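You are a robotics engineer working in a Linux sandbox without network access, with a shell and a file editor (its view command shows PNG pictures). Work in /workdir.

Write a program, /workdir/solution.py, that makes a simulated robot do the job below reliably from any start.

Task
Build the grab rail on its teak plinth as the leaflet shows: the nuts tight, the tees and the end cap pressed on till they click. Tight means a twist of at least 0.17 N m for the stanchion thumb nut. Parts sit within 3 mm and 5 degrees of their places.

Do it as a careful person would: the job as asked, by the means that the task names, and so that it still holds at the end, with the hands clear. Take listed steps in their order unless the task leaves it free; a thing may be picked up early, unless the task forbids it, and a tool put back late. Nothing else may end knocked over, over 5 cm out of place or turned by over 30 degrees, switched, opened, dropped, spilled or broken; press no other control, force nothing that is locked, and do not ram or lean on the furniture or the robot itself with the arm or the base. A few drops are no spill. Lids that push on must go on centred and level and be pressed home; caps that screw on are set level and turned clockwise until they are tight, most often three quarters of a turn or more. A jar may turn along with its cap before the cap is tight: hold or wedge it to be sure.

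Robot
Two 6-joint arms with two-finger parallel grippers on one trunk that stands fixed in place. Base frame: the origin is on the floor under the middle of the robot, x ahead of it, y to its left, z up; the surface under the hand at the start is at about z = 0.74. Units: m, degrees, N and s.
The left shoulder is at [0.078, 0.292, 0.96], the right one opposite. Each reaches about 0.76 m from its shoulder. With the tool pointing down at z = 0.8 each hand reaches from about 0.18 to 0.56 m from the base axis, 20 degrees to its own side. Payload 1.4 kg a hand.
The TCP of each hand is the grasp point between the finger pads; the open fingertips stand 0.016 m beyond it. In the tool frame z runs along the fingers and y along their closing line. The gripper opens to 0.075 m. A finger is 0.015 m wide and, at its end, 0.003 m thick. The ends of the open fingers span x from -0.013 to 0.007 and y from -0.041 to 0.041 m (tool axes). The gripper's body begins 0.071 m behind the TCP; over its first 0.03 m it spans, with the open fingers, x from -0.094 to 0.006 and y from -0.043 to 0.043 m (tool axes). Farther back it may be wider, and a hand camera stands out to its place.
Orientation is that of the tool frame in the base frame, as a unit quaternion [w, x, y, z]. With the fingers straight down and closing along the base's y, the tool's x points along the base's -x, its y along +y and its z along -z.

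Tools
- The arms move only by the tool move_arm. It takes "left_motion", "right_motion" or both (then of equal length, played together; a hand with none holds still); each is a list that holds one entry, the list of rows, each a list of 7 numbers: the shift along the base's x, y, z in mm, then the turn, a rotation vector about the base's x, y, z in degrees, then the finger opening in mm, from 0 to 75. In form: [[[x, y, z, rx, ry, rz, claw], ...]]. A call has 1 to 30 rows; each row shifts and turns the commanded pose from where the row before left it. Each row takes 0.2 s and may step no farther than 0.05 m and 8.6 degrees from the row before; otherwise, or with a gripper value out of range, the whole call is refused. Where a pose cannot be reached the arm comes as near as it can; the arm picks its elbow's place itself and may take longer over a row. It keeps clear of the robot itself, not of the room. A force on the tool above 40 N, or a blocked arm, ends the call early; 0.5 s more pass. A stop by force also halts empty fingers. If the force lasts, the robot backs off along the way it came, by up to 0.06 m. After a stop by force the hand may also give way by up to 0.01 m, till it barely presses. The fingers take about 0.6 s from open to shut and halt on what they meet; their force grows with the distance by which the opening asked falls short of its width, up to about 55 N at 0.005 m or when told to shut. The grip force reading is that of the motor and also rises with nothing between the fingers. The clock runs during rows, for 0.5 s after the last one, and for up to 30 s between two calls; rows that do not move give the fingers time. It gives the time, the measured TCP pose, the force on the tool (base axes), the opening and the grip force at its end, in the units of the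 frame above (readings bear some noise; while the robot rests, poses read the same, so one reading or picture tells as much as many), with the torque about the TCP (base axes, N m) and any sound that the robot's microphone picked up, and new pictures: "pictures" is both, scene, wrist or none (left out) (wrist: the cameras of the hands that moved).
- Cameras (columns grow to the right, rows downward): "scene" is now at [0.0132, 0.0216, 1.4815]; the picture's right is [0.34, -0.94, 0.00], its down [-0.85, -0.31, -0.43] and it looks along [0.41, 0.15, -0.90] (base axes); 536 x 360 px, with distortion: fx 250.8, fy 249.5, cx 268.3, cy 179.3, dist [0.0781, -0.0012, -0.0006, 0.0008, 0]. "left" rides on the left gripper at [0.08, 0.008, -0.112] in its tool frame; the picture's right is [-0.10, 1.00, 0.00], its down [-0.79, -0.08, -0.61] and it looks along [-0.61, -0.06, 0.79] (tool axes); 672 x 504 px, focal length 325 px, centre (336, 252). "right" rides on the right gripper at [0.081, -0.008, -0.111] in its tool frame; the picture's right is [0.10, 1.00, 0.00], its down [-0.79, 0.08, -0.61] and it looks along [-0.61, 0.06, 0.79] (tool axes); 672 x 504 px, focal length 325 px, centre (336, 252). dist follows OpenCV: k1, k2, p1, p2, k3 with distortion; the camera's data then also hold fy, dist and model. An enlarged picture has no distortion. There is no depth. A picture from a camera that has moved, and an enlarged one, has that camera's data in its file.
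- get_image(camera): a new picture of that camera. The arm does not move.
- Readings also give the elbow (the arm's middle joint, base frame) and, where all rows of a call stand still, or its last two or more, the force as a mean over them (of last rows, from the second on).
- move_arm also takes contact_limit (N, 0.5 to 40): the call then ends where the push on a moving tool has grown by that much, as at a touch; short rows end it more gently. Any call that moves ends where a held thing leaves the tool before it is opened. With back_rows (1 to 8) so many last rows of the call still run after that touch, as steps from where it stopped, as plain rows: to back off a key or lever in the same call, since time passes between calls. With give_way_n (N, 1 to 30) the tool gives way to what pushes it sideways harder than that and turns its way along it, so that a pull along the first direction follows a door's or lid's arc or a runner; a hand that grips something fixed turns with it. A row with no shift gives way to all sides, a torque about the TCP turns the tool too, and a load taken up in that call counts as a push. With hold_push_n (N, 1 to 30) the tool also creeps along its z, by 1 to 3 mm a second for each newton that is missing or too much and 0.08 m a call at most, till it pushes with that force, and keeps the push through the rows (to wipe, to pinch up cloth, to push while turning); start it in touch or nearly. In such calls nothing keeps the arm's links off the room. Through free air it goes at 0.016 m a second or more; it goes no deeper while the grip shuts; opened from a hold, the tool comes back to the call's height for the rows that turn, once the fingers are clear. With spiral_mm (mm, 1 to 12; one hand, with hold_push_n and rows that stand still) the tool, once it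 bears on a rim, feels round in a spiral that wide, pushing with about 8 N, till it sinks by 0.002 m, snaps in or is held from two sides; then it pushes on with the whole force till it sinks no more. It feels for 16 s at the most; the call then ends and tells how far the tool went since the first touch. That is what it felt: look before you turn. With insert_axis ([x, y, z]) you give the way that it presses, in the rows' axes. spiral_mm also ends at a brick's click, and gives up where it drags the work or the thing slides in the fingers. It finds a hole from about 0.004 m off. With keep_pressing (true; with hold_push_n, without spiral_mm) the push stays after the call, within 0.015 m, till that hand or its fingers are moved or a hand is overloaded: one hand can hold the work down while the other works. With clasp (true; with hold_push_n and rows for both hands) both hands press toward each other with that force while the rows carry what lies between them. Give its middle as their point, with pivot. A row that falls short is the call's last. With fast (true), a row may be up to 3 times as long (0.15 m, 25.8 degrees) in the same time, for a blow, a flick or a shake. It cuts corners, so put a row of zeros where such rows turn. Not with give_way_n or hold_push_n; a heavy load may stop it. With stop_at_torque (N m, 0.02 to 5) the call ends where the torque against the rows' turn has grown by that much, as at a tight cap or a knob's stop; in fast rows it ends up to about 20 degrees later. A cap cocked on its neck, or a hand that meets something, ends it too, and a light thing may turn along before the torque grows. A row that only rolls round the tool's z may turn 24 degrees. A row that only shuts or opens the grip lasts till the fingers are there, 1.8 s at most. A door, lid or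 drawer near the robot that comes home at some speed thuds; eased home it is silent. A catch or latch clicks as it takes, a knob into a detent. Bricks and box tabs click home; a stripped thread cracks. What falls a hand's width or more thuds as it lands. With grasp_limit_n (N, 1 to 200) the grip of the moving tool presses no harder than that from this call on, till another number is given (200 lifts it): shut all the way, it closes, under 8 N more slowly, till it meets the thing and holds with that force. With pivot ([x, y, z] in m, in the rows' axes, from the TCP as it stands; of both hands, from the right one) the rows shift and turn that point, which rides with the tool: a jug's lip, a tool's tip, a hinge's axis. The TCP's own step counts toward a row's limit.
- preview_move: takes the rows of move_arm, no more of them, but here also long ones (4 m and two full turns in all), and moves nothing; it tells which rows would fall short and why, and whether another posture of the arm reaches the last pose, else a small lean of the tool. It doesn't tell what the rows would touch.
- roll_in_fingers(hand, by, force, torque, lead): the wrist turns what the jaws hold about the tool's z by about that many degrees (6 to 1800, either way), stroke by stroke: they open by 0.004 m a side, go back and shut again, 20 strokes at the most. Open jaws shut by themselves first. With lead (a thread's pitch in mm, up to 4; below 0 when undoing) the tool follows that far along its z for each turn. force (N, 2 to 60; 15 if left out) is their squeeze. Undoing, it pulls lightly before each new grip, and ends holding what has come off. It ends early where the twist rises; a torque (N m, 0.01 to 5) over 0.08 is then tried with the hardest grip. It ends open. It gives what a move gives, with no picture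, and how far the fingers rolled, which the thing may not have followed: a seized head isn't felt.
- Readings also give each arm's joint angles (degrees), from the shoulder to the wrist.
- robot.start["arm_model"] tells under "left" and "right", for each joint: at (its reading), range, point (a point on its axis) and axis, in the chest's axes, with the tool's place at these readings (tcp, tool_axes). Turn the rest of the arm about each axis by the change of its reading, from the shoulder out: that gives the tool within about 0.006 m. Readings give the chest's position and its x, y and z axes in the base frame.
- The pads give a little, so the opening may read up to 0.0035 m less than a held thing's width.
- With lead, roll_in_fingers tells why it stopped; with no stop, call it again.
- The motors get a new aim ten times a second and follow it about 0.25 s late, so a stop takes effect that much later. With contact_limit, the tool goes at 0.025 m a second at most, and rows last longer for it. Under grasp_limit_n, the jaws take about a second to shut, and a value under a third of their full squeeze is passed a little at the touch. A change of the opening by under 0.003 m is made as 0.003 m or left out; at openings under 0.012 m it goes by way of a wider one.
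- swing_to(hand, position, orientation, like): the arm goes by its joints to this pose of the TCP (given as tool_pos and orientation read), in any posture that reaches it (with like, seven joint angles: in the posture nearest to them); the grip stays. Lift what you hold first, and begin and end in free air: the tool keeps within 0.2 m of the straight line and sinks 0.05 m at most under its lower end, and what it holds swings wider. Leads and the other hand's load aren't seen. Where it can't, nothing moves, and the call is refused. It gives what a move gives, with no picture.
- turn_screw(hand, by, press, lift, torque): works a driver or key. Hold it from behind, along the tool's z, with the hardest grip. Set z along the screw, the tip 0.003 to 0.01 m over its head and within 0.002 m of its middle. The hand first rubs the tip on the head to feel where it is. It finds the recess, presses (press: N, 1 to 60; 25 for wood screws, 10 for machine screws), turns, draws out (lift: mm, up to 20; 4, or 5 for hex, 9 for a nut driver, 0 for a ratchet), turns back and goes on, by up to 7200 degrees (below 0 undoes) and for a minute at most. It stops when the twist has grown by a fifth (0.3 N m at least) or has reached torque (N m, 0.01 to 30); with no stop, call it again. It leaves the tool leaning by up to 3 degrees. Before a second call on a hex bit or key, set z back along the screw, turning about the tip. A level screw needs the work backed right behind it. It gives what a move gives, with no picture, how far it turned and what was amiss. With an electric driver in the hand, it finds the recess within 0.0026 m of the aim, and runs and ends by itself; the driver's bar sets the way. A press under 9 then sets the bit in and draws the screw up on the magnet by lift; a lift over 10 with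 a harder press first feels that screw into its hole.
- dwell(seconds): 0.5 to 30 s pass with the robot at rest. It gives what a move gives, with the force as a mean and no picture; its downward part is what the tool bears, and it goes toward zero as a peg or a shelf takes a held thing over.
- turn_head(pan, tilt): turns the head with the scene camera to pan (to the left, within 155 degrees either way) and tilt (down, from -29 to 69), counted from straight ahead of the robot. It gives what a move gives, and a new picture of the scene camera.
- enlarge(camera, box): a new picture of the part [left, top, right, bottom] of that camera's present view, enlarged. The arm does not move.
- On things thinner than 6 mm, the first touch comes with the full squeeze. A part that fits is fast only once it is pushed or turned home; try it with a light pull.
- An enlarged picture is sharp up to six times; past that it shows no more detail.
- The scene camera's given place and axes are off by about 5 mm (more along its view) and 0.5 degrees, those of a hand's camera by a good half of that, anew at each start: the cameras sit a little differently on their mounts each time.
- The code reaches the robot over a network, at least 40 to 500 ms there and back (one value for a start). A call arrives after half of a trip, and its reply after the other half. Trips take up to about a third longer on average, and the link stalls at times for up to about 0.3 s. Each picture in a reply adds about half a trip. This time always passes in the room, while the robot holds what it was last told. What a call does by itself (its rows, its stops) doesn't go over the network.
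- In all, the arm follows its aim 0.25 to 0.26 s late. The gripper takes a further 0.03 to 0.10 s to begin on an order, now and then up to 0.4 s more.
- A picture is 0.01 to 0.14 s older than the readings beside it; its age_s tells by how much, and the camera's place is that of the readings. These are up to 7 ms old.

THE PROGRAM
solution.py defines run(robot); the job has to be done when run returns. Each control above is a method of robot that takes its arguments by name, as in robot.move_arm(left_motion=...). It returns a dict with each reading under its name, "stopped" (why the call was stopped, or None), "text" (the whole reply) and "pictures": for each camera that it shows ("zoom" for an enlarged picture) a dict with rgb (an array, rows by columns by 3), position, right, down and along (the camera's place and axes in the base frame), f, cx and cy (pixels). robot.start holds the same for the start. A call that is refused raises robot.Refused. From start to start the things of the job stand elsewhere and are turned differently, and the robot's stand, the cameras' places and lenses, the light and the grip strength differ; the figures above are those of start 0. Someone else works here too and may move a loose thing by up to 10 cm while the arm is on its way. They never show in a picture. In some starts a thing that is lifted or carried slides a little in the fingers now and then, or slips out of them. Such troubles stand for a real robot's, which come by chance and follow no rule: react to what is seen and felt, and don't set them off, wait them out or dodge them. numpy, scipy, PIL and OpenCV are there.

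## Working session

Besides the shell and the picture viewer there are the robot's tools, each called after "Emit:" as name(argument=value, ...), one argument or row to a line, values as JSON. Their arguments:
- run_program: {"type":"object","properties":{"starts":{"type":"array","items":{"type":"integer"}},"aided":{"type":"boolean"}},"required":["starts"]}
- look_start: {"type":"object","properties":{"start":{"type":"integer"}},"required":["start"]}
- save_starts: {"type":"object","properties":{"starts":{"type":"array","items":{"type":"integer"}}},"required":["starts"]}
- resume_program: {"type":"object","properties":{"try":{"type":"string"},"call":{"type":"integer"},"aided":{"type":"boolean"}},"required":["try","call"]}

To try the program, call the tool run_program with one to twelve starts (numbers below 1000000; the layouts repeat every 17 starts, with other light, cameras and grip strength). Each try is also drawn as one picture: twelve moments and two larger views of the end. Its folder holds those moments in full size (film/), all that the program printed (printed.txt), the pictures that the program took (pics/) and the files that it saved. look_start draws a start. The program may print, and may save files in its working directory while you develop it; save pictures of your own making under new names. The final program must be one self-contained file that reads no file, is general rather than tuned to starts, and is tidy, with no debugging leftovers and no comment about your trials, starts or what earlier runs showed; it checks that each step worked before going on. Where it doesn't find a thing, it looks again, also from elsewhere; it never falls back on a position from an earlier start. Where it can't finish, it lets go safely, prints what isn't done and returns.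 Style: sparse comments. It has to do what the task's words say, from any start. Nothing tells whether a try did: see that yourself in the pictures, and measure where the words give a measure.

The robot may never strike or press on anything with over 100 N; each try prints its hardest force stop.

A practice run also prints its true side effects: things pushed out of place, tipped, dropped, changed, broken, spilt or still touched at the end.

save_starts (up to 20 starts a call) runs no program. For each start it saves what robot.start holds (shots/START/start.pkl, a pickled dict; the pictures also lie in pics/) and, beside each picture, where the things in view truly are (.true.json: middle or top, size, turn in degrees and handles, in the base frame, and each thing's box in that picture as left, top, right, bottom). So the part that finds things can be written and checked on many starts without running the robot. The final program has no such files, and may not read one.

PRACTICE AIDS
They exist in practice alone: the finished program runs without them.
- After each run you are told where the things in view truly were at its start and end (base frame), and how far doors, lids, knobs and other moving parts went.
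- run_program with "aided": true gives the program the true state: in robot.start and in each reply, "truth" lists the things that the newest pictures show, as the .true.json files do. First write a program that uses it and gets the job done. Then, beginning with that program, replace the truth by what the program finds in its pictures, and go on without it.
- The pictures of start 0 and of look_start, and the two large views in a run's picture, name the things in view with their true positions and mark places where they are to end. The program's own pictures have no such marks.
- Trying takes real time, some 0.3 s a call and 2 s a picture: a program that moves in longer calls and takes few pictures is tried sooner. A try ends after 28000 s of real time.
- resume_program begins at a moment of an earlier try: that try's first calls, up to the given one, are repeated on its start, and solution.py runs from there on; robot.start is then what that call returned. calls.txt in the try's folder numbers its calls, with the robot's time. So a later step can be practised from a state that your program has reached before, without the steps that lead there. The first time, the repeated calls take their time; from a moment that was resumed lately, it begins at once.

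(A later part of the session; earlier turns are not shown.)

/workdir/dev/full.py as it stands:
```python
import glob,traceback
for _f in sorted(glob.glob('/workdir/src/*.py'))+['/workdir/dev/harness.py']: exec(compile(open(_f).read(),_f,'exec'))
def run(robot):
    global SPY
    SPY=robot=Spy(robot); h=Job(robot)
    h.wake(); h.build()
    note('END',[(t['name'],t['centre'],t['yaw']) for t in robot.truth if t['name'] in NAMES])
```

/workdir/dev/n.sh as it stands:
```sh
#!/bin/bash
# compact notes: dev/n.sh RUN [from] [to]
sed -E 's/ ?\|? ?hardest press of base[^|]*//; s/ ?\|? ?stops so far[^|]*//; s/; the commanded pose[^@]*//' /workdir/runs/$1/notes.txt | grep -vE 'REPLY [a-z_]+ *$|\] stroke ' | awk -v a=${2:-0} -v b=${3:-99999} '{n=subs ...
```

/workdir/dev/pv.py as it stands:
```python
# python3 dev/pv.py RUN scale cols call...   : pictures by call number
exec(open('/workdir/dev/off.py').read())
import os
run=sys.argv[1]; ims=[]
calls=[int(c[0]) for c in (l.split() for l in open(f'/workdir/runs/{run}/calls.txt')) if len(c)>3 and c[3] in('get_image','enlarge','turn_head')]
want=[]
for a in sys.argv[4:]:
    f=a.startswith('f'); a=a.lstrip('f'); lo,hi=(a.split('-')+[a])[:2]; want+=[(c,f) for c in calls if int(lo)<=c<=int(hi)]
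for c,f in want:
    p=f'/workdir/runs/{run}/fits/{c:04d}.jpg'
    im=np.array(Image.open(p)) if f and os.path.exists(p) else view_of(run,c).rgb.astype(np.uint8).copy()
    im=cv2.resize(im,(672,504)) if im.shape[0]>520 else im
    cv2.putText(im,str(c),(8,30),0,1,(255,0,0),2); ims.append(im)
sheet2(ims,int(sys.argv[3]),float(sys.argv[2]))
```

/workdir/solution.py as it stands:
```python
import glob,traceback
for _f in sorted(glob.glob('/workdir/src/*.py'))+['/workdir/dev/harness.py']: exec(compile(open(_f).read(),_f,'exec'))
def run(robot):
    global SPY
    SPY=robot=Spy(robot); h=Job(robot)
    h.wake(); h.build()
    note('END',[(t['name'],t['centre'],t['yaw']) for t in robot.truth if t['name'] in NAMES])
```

```bash
cd /workdir && cut -c1-170 runs/070_start214/notes.txt | grep -v REPLY.*passed
```

```text
[12 15s] survey [('plinth', 396, 132, 765), ('leaflet', 791, 64, 872), ('tube', 544, 149, 763), ('grip', 603, 142, 769), ('rest', 575, 141, 756), ('pad', 395, 328, 744), 
[13 32s] there 26 aim-q [-0.1  1.8 -1.6  1.6 -0.4  0.5] gap [ 3.   0.6 10.4  1.  -1.7 -0.4] [-8.6 -2.9 -1. ]
[14 33s] still aim-q [-0.1  1.6 -2.1  1.4 -0.4  0.4] gap [ 0.6  0.   5.6  0.7 -0.8 -0.4] [-9.6 -2.5 -0.8]
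[15 34s] still aim-q [-0.1  1.6 -2.3  1.6 -0.3  0.4] gap [ 0.5 -0.1  4.5  0.7 -0.8 -0.4] [-11.5  -3.6  -1.5]
[16 35s] stop stopped in row 1 (left hand): the force on the tool passed its limit at 40 N (the readings are from after the stop); the commanded pose is now the measured 
[16 35s] stopped aim-q [0. 0. 0. 0. 0. 0.] gap [0. 0. 0. 0. 0. 0.] [12.   3.8  0.4]
[18 38s] back aim-q [ 0.2 -0.6  1.2 -1.6  0.3 -0.4] gap [-1.3 -0.1  1.  -0.6  0.8  0.4] [7.  1.7 4.3]
[20 41s] there 26 aim-q [-0.2  3.  -3.8  2.5 -0.6  0.7] gap [ 1.3 -0.2 10.6  1.2 -1.6 -0.6] [-11.9  -4.1  -2.1]
[21 43s] still5 aim-q [-0.2  1.6 -3.3  0.9 -0.4  0.6] gap [-5.1 -2.2 -2.6  0.3  0.9 -0.6] [-7.1 -2.4 -1.8]
[22 44s] still5 aim-q [-0.2  1.6 -5.3  0.9 -0.4  0.6] gap [-11.3  -3.6 -13.8  -0.2   2.8  -0.6] [-23.   -6.5  -5.4]
[23 46s] still5 aim-q [-0.2  1.6 -5.3  0.9 -0.4  0.6] gap [-11.3  -3.5 -13.8  -0.2   2.8  -0.6] [-22.   -6.8  -6.1]
[24 48s] still5 aim-q [-0.2  1.6 -5.3  0.9 -0.4  0.6] gap [-11.3  -3.5 -13.9  -0.2   2.8  -0.6] [-23.7  -6.4  -5.2]
[25 50s] still5 aim-q [-0.1  1.5 -5.3  0.9 -0.4  0.6] gap [-11.2  -3.4 -14.1  -0.2   2.8  -0.6] [-22.6  -6.7  -5.9]
[26 52s] back aim-q [-0.1 -1.7  1.3 -1.8  0.1 -1. ] gap [-0.6 -2.  -6.  -0.9  2.   0.7] [7.9 2.1 3.6]
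[28 55s] there 26 aim-q [-0.2  2.7 -3.5  2.7 -0.4  0.5] gap [ 2.4 -0.1  9.8  1.  -1.8 -0.5] [-12.4  -3.4  -1.5]
[29 58s] dwell aim-q [-0.1  2.2 -3.7  1.3 -0.4  0.5] gap [-3.6 -1.2  1.9  0.4  0.2 -0.5] [-13.2  -4.1  -1.9]
[30 60s] dwell aim-q [-0.1  2.1 -5.5  1.4 -0.4  0.4] gap [-9.4 -2.8 -9.  -0.   2.  -0.4] [-27.3  -8.6  -6.2]
[31 62s] dwell aim-q [-0.1  2.1 -5.5  1.4 -0.4  0.4] gap [-9.4 -2.8 -9.2 -0.   2.  -0.4] [-27.1  -7.9  -6.1]
[32 64s] dwell aim-q [-0.1  2.1 -5.5  1.3 -0.4  0.5] gap [-9.5 -2.9 -9.4 -0.   2.1 -0.5] [-27.7  -7.   -6.4]
[33 66s] dwell aim-q [-0.1  2.1 -5.5  1.4 -0.4  0.5] gap [-9.5 -2.9 -9.5 -0.   2.1 -0.5] [-27.7  -7.4  -5. ]
[34 69s] back aim-q [ 0.1 -2.3  1.7 -1.6  0.5 -0.2] gap [ 1.5 -0.2 -8.1 -1.1  1.9  0.1] [5.2 1.1 3.2]
[36 72s] there 26 aim-q [-0.1  2.9 -2.7  1.9 -0.4  0.4] gap [ 2.1  0.2 15.2  1.1 -1.9 -0.4] [-11.6  -3.6  -1. ]
[37 73s] claw aim-q [-0.1  2.4 -3.4  1.6 -0.4  0.4] gap [-1.7 -0.4  5.5  0.6 -0.5 -0.4] [-10.4  -2.8  -2. ]
[38 74s] claw aim-q [-0.2  1.3 -4.7  1.2 -0.4  0.4] gap [ -8.4  -2.8 -12.6  -0.1   2.2  -0.4] [-15.8  -4.5  -5.2]
[39 76s] claw aim-q [-0.1  1.1 -6.2  1.  -0.4  0.4] gap [-14.3  -4.1 -23.   -0.6   4.   -0.4] [-32.2  -9.   -8.2]
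[40 76s] claw aim-q [-0.1  0.6 -5.2  0.5 -0.4  0.4] gap [-13.8  -3.4 -22.8  -0.6   4.   -0.3] [-19.3  -4.7  -6. ]
[41 78s] stop stopped in row 1 (left hand): the force on the tool passed its limit at 40 N (the readings are from after the stop); the commanded pose is now the measured 
[41 78s] stopped aim-q [0. 0. 0. 0. 0. 0.] gap [0. 0. 0. 0. 0. 0.] [11.5  3.8  0.3]
[43 81s] back aim-q [ 0.1 -1.   0.8 -1.2  0.2 -0.4] gap [-0.9  0.2 -3.4 -0.6  1.2  0.4] [5.6 1.5 2.9]
[45 84s] there 26 aim-q [-0.2  2.3 -3.   2.6 -0.5  0.2] gap [ 3.4 -0.4  8.6  1.  -1.7 -0.3] [-9.7 -3.3 -0.9]
[46 85s] claw_lim aim-q [-0.2  2.1 -3.8  2.  -0.5 -0. ] gap [-1.3 -1.5  1.3  0.5 -0.2 -0.1] [-9.4 -2.3 -2. ]
[47 86s] claw_lim aim-q [-0.2  1.9 -4.1  1.8 -0.4  0.1] gap [-3.  -2.3 -2.2  0.3  0.4 -0.2] [-8.9 -3.3 -2.3]
[48 88s] claw_lim aim-q [-0.2  1.7 -6.4  1.2 -0.4  0.1] gap [-13.2  -5.  -18.5  -0.5   3.5  -0.2] [-36.  -10.8  -9.3]
[49 88s] stop stopped in row 1 (left hand): the force on the tool passed its limit at 40 N (the readings are from after the stop); the commanded pose is now the measured 
[49 88s] stopped aim-q [0. 0. 0. 0. 0. 0.] gap [0. 0. 0. 0. 0. 0.] [13.5  3.2  0.6]
[51 92s] back aim-q [ 0.2 -0.8  0.8 -1.4  0.2 -0.5] gap [-1.8  0.5 -2.6 -0.7  1.3  0.6] [5.9 1.4 2.7]
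[53 95s] there 26 aim-q [-0.1  2.7 -2.6  1.9 -0.3  0.7] gap [ 2.   0.  14.1  1.  -1.9 -0.7] [-11.   -3.1  -1. ]
[54 96s] claw_move aim-q [-0.1  1.1 -1.6  1.8 -0.3  0.5] gap [ 3.3 -0.   3.7  0.7 -1.3 -0.5] [-9.5 -2.2 -0.4]
[55 98s] stop stopped in row 4 (left hand): the force on the tool passed its limit at 40 N (the readings are from after the stop); the commanded pose is now the measured 
[55 98s] stopped aim-q [0. 0. 0. 0. 0. 0.] gap [0. 0. 0. 0. 0. 0.] [10.5  2.4  1.7]
[57 101s] back aim-q [-0.  -1.9  1.7 -1.8  0.4 -0.5] gap [ 0.8 -1.4 -5.7 -0.9  1.8  0.3] [7.  2.5 3.5]
[59 105s] there 33 aim-q [-0.   1.3 -0.   0.3 -0.5  0.5] gap [ 2.8  1.5 11.6  0.9 -1.4 -0.5] [-13.6  -3.8  -0.7]
[60 106s] still aim-q [-0.   0.2  0.5 -0.5 -0.5  0.6] gap [-0.6  0.6  3.4  0.6 -0.1 -0.6] [-11.7  -3.1  -0.4]
[61 106s] still aim-q [-0.1  0.2  0.3 -0.5 -0.5  0.6] gap [-1.2  0.3  2.3  0.6  0.1 -0.5] [-11.6  -3.3  -1.7]
[62 107s] still aim-q [-0.   0.2  0.8 -0.5 -0.4  0.6] gap [ 0.4  0.9  4.7  0.6 -0.4 -0.5] [-9.3 -2.8 -1.6]
[63 108s] still aim-q [-0.   0.2  0.8 -0.5 -0.4  0.6] gap [ 0.4  0.9  4.7  0.6 -0.4 -0.5] [-10.1  -2.6  -1.4]
[64 109s] still aim-q [-0.   0.2  0.8 -0.5 -0.4  0.6] gap [ 0.5  1.   4.7  0.6 -0.4 -0.5] [-9.6 -3.1 -0.2]
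[65 112s] back aim-q [ 0.2 -1.   1.4 -1.8  0.4 -0.5] gap [-0.9 -0.1 -0.8 -0.8  1.2  0.5] [5.3 1.4 2.7]
[67 115s] there 33 aim-q [-0.3  2.7 -3.6  2.6 -0.5  0.4] gap [ 1.6 -0.9  8.4  0.9 -1.6 -0.6] [-12.5  -3.7  -1.6]
[68 116s] still5 aim-q [-0.3  2.3 -3.1  1.8 -0.4  0.4] gap [-0.4 -1.6  6.3  0.7 -0.9 -0.6] [-12.3  -2.5  -1.1]
[69 118s] still5 aim-q [-0.3  2.3 -3.   1.8 -0.5  0.4] gap [-0.2 -1.5  6.3  0.7 -0.9 -0.6] [-11.8  -3.   -1.4]
[70 120s] still5 aim-q [-0.3  2.3 -3.   1.8 -0.5  0.4] gap [-0.2 -1.5  6.4  0.8 -0.9 -0.6] [-11.6  -3.3   0.2]
[71 122s] still5 aim-q [-0.3  2.2 -2.9  1.8 -0.5  0.4] gap [ 0.  -1.5  6.3  0.8 -0.9 -0.6] [-11.2  -3.5  -0.5]
[72 123s] still5 aim-q [-0.3  2.2 -2.9  1.8 -0.5  0.4] gap [ 0.1 -1.4  6.4  0.8 -0.9 -0.6] [-11.4  -3.5  -0.4]
[73 126s] back aim-q [-0.  -0.7  0.5 -0.2  0.3 -0.7] gap [ 2.3 -0.6 -1.7 -0.5  0.2  0.5] [6.7 2.7 2. ]
[75 129s] there 33 aim-q [-0.1  1.8 -2.8  1.9 -0.4  0.4] gap [ 0.2 -0.   3.3  0.7 -0.8 -0.4] [-7.6 -2.3 -1.2]
[76 132s] dwell aim-q [-0.1  1.5 -2.3  1.5 -0.4  0.2] gap [-0.2 -0.2  2.9  0.6 -0.6 -0.2] [-9.9 -2.9 -1.4]
[77 134s] dwell aim-q [-0.1  1.5 -2.3  1.4 -0.4  0.2] gap [-0.  -0.2  3.   0.6 -0.6 -0.2] [-9.3 -2.7 -1.2]
[78 136s] dwell aim-q [-0.1  1.5 -2.2  1.5 -0.4  0.2] gap [ 0.1 -0.2  3.2  0.6 -0.6 -0.2] [-9.2 -2.8 -0.7]
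[79 138s] dwell aim-q [-0.1  1.5 -2.2  1.4 -0.4  0.2] gap [ 0.2 -0.2  3.2  0.6 -0.6 -0.2] [-9.  -2.2  0.5]
[80 140s] dwell aim-q [-0.1  1.4 -2.1  1.4 -0.4  0.2] gap [ 0.3 -0.1  3.2  0.6 -0.6 -0.2] [-9.2 -2.8 -1.4]
[81 143s] back aim-q [ 0.2 -0.8  1.3 -1.1  0.4 -0.3] gap [ 0.9  0.6  0.5 -0.6  0.5  0.4] [5.1 2.  3.6]
[83 146s] there 33 aim-q [-0.2  2.7 -4.8  3.2 -0.4  0.1] gap [-0.7 -0.5  2.2  0.7 -0.9 -0.2] [-8.4 -2.2 -1.7]
[84 147s] claw aim-q [-0.2  2.3 -4.1  2.  -0.5  0.2] gap [-3.3 -1.2  0.9  0.5 -0.  -0.3] [-11.4  -2.9  -1.4]
[85 148s] claw aim-q [-0.2  1.9 -2.9  1.7 -0.5  0.1] gap [-0.7 -0.8  3.8  0.6 -0.6 -0.3] [-7.8 -2.6 -0.7]
[86 149s] claw aim-q [-0.2  1.5 -2.8  1.6 -0.4 -0. ] gap [-0.9 -0.7  1.   0.5 -0.3 -0.1] [2.1 1.7 1.1]
[87 150s] claw aim-q [-0.2  1.7 -2.6  1.2 -0.5 -0. ] gap [-1.7 -1.1  2.9  0.5 -0.2 -0.1] [-9.4 -2.3 -0.7]
[88 152s] claw aim-q [-0.1  1.1 -2.5  1.5 -0.3  0.1] gap [-1.4 -0.9 -2.2  0.3  0.  -0.2] [7.1 1.2 1.4]
[89 154s] back aim-q [-0.1 -1.   2.  -1.3  0.2 -0.7] gap [ 3.4 -0.7  2.6 -0.5  0.2  0.5] [4.6 1.7 2.6]
[91 157s] there 33 aim-q [-0.2  0.8  0.2  1.  -0.5  0.4] gap [ 5.7  0.5  9.3  1.  -1.9 -0.5] [-11.3  -4.9  -0.2]
[92 158s] claw_lim aim-q [-0.1 -0.   0.5 -0.2 -0.2  0.3] gap [ 0.8 -0.5  2.   0.3 -0.3 -0.4] [-9.9 -3.3  0. ]
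[93 160s] claw_lim aim-q [-0.1 -0.7  1.5 -0.6 -0.2  0.3] gap [ 1.6 -0.2  0.3  0.3 -0.2 -0.4] [-10.9  -2.3  -1.4]
[94 161s] claw_lim aim-q [-0.1 -1.9  1.6 -0.9 -0.2  0.3] gap [ -1.6  -0.8 -10.4  -0.    1.2  -0.3] [10.4  2.3  0.9]
[95 162s] claw_lim aim-q [-0.1 -1.2  1.1 -0.7 -0.2  0.2] gap [-1.3 -1.4 -6.7 -0.   0.9 -0.3] [-6.6 -1.9 -2.4]
[96 163s] claw_lim aim-q [-0.1 -1.4  1.1 -0.4 -0.2  0.2] gap [-0.6 -0.8 -8.6  0.   0.8 -0.3] [7.9 2.1 0.6]
[97 165s] back aim-q [ 0.2 -0.9  2.  -2.4  0.4 -0.4] gap [-1.4 -0.   2.4 -0.7  1.1  0.4] [4.7 2.2 3.4]
[99 169s] there 33 aim-q [-0.3  3.  -2.8  2.2 -0.5  0.3] gap [ 3.6 -0.1 15.6  1.2 -2.3 -0.4] [-14.  -4.  -1.]
[100 170s] claw_move aim-q [-0.1  0.6 -0.4  0.1 -0.5  0.3] gap [-0.5 -0.   2.5  0.6 -0.1 -0.3] [-9.9 -3.3 -0.5]
[101 172s] claw_move aim-q [-0.2  0.2 -0.2 -0.1 -0.5  0.2] gap [-0.8 -0.6  0.1  0.5  0.2 -0.2] [ 0.6 -0.1 -0.6]
[102 173s] claw_move aim-q [-0.1 -0.7  0.3 -0.3 -0.4 -0. ] gap [-1.5 -0.8 -5.6  0.2  0.8 -0.1] [6.7 1.3 0.7]
[103 175s] claw_move aim-q [-0.1 -0.4 -1.2  0.7 -0.4  0.1] gap [-2.6 -1.1 -9.6  0.1  1.  -0.2] [8.9 1.7 1.3]
[104 176s] claw_move aim-q [-0.2  0.1 -1.4  0.9 -0.4  0.1] gap [-1.4 -0.8 -5.5  0.3  0.4 -0.2] [-4.2 -1.8 -1.1]
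[105 179s] back aim-q [ 0.1 -0.5  1.  -1.3  0.4 -0.7] gap [-0.9 -1.1  0.4 -0.8  0.7  0.6] [6.5 2.5 2.5]
```

```bash
cd /workdir && cp dev/full.py solution.py
W=210 dev/n.sh 068_start213 125 170;  W=210 dev/n.sh 068_start213 672 692; python3 dev/pv.py 068_start213 0.5 4 140-149 676-692
```

```text
[130 234s] line_up 0 [ 1.8  1.1 15.3  1.8  0.9 18.3] [-1.2  1.7  0.1]
[132 237s] line_up 1 [ 2.5  0.7 17.6  2.5  0.8 18.3] [-0.1  0.4 -0. ]
[134 239s] line_up 2 [ 1.1 -0.3 18.   1.1 -0.  18.5] [-0.1  0.3 -0.2]
[136 242s] ENTRY stanchion 15 5.5 [ 0.7  1.4 -0.6]
[140 246s] LEFT stanchion [ 0.6 -0.1  0.6 -0.7 -0.5  0. ]
[140 246s] CHECKPOINT 5 140
[147 264s] pick stanchion [-1.3  0.   0.5] [0.2 0.4 2.9] [ 41.1  11.5 141.1  30.6  90.4 -28.6]
[150 268s] REPLY move_arm stopped in row 6 (right hand): the force on the tool passed its limit at 40 N (the readings are from after the stop)@ 
[150 268s] TROUBLE lay Stopped stopped in row 6 (right hand): the force on the tool passed its limit at 40 N (the readings are from after the stop)@ lay>bring>travel>follow>play 
[162 278s] survey [('plinth', 299, 72, 766), ('tube', 401, 85, 763), ('grip', 458, 76, 769), ('rest', 431, 76, 755), ('nut', 555, -172, 747), ('nut', 438, -186, 747), ('nut', 442, 266, 747), ('nut', 541, 366, 7
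[165 298s] REPLY move_arm stopped in row 4 (right hand): the force on the tool changed by as much as was asked@ 
[672 1297s] REPLY move_arm heard: snap @ 
[672 1297s] press 0.50 [(array([ 0.7,  0.3, 16.8]), array([ 0.5,  1.7, -4.3,  0.8, -0. ,  0.1]))] heard: snap
[675 1301s] CHECKPOINT 11 675
[681 1316s] pick tee [-1.   0.7 -0.2] [-0.2 -0.5  3.3] [12.5 49.2 94.9 56.8 82.3 21.9]
[688 1330s] REPLY move_arm right hand out of reach, approached as far as the arm can: row 4 (row 4: the arm would meet the robot's body; short by 0.008 m and 0.0 degrees) @ ['put_down', 'withdraw', 'rise', 'gli
[690 1334s] REPLY move_arm stopped in row 3 (right hand): the force on the tool passed its limit at 56 N (the readings are from after the stop) (hand on the robot's body)@ 
[690 1334s] TROUBLE set_tee Stopped stopped in row 3 (right hand): the force on the tool passed its limit at 56 N (the readings are from after the stop) (hand on the robot's body)@ set_tee>bring>fetch>approach>
```

View /workdir/runs/068_start213/film.png

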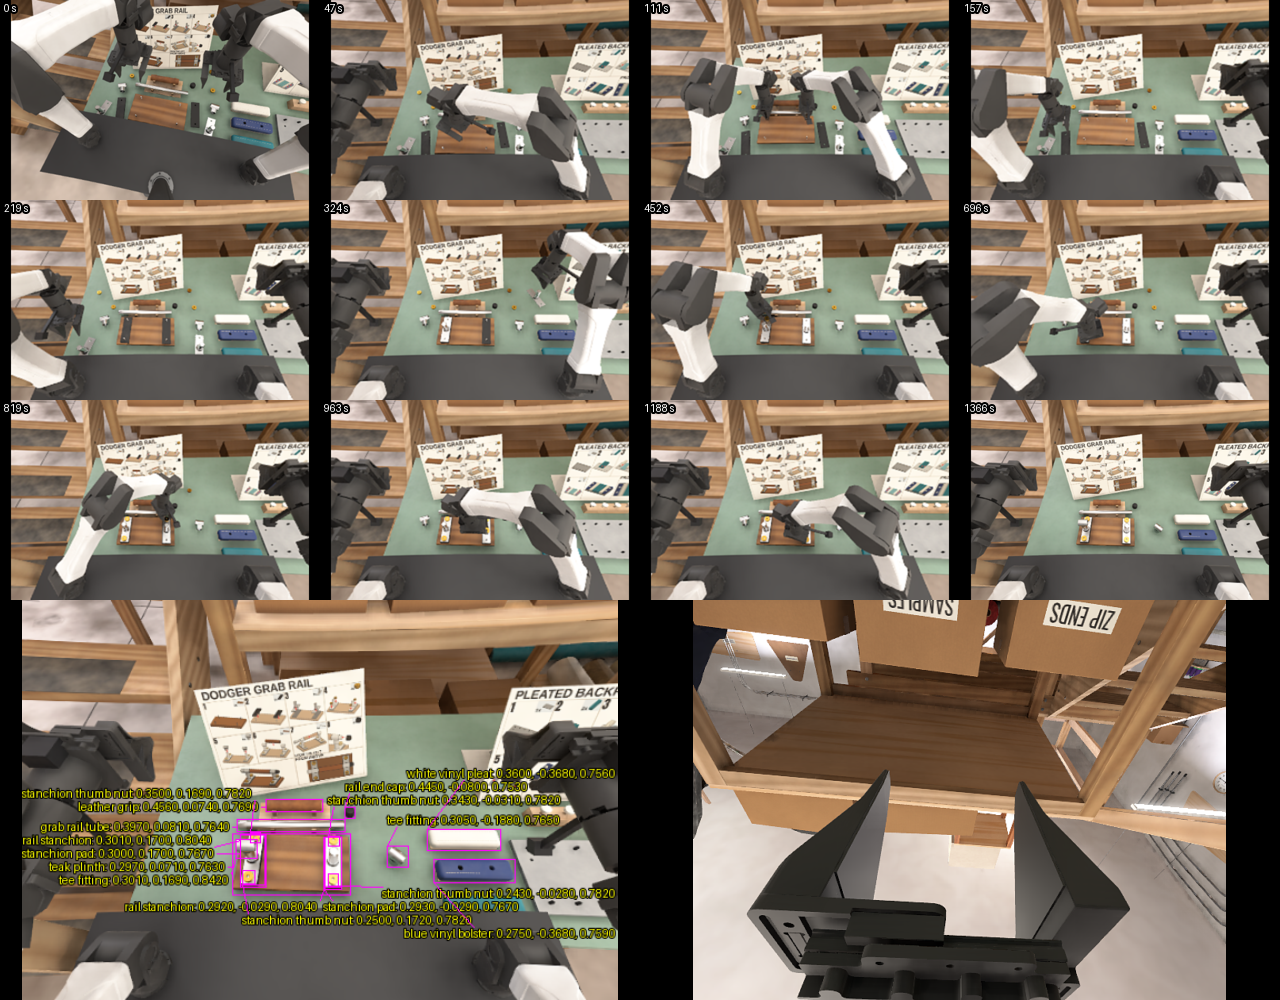

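```bash
cd /workdir && ls && wc -l src/* && ls runs | tail -20 && nproc && free -g
```

```text
bak
dev
mont.py
pics
runs
shots
solution.py
src
start0
worlds
    86 src/a_math.py
   128 src/b_shapes.py
   206 src/c_vision.py
   263 src/d_arm.py
   221 src/e_world.py
   271 src/f_sight.py
   234 src/f_survey.py
   304 src/g_hands.py
   252 src/h_work.py
   182 src/j_job.py
   357 src/k_rail.py
    44 src/m_run.py
  2548 total
063_start206
063_start207
064_start201
064_start202
065_start202
066_start202
067_start202
068_start202
068_start206
068_start208
068_start209
068_start210
068_start211
068_start212
068_start213
068_start214
068_start215
068_start216
069_start214
070_start214
2
               total        used        free      shared  buff/cache   available
Mem:               3           0           3           0           0           3
Swap:              0           0           0
```

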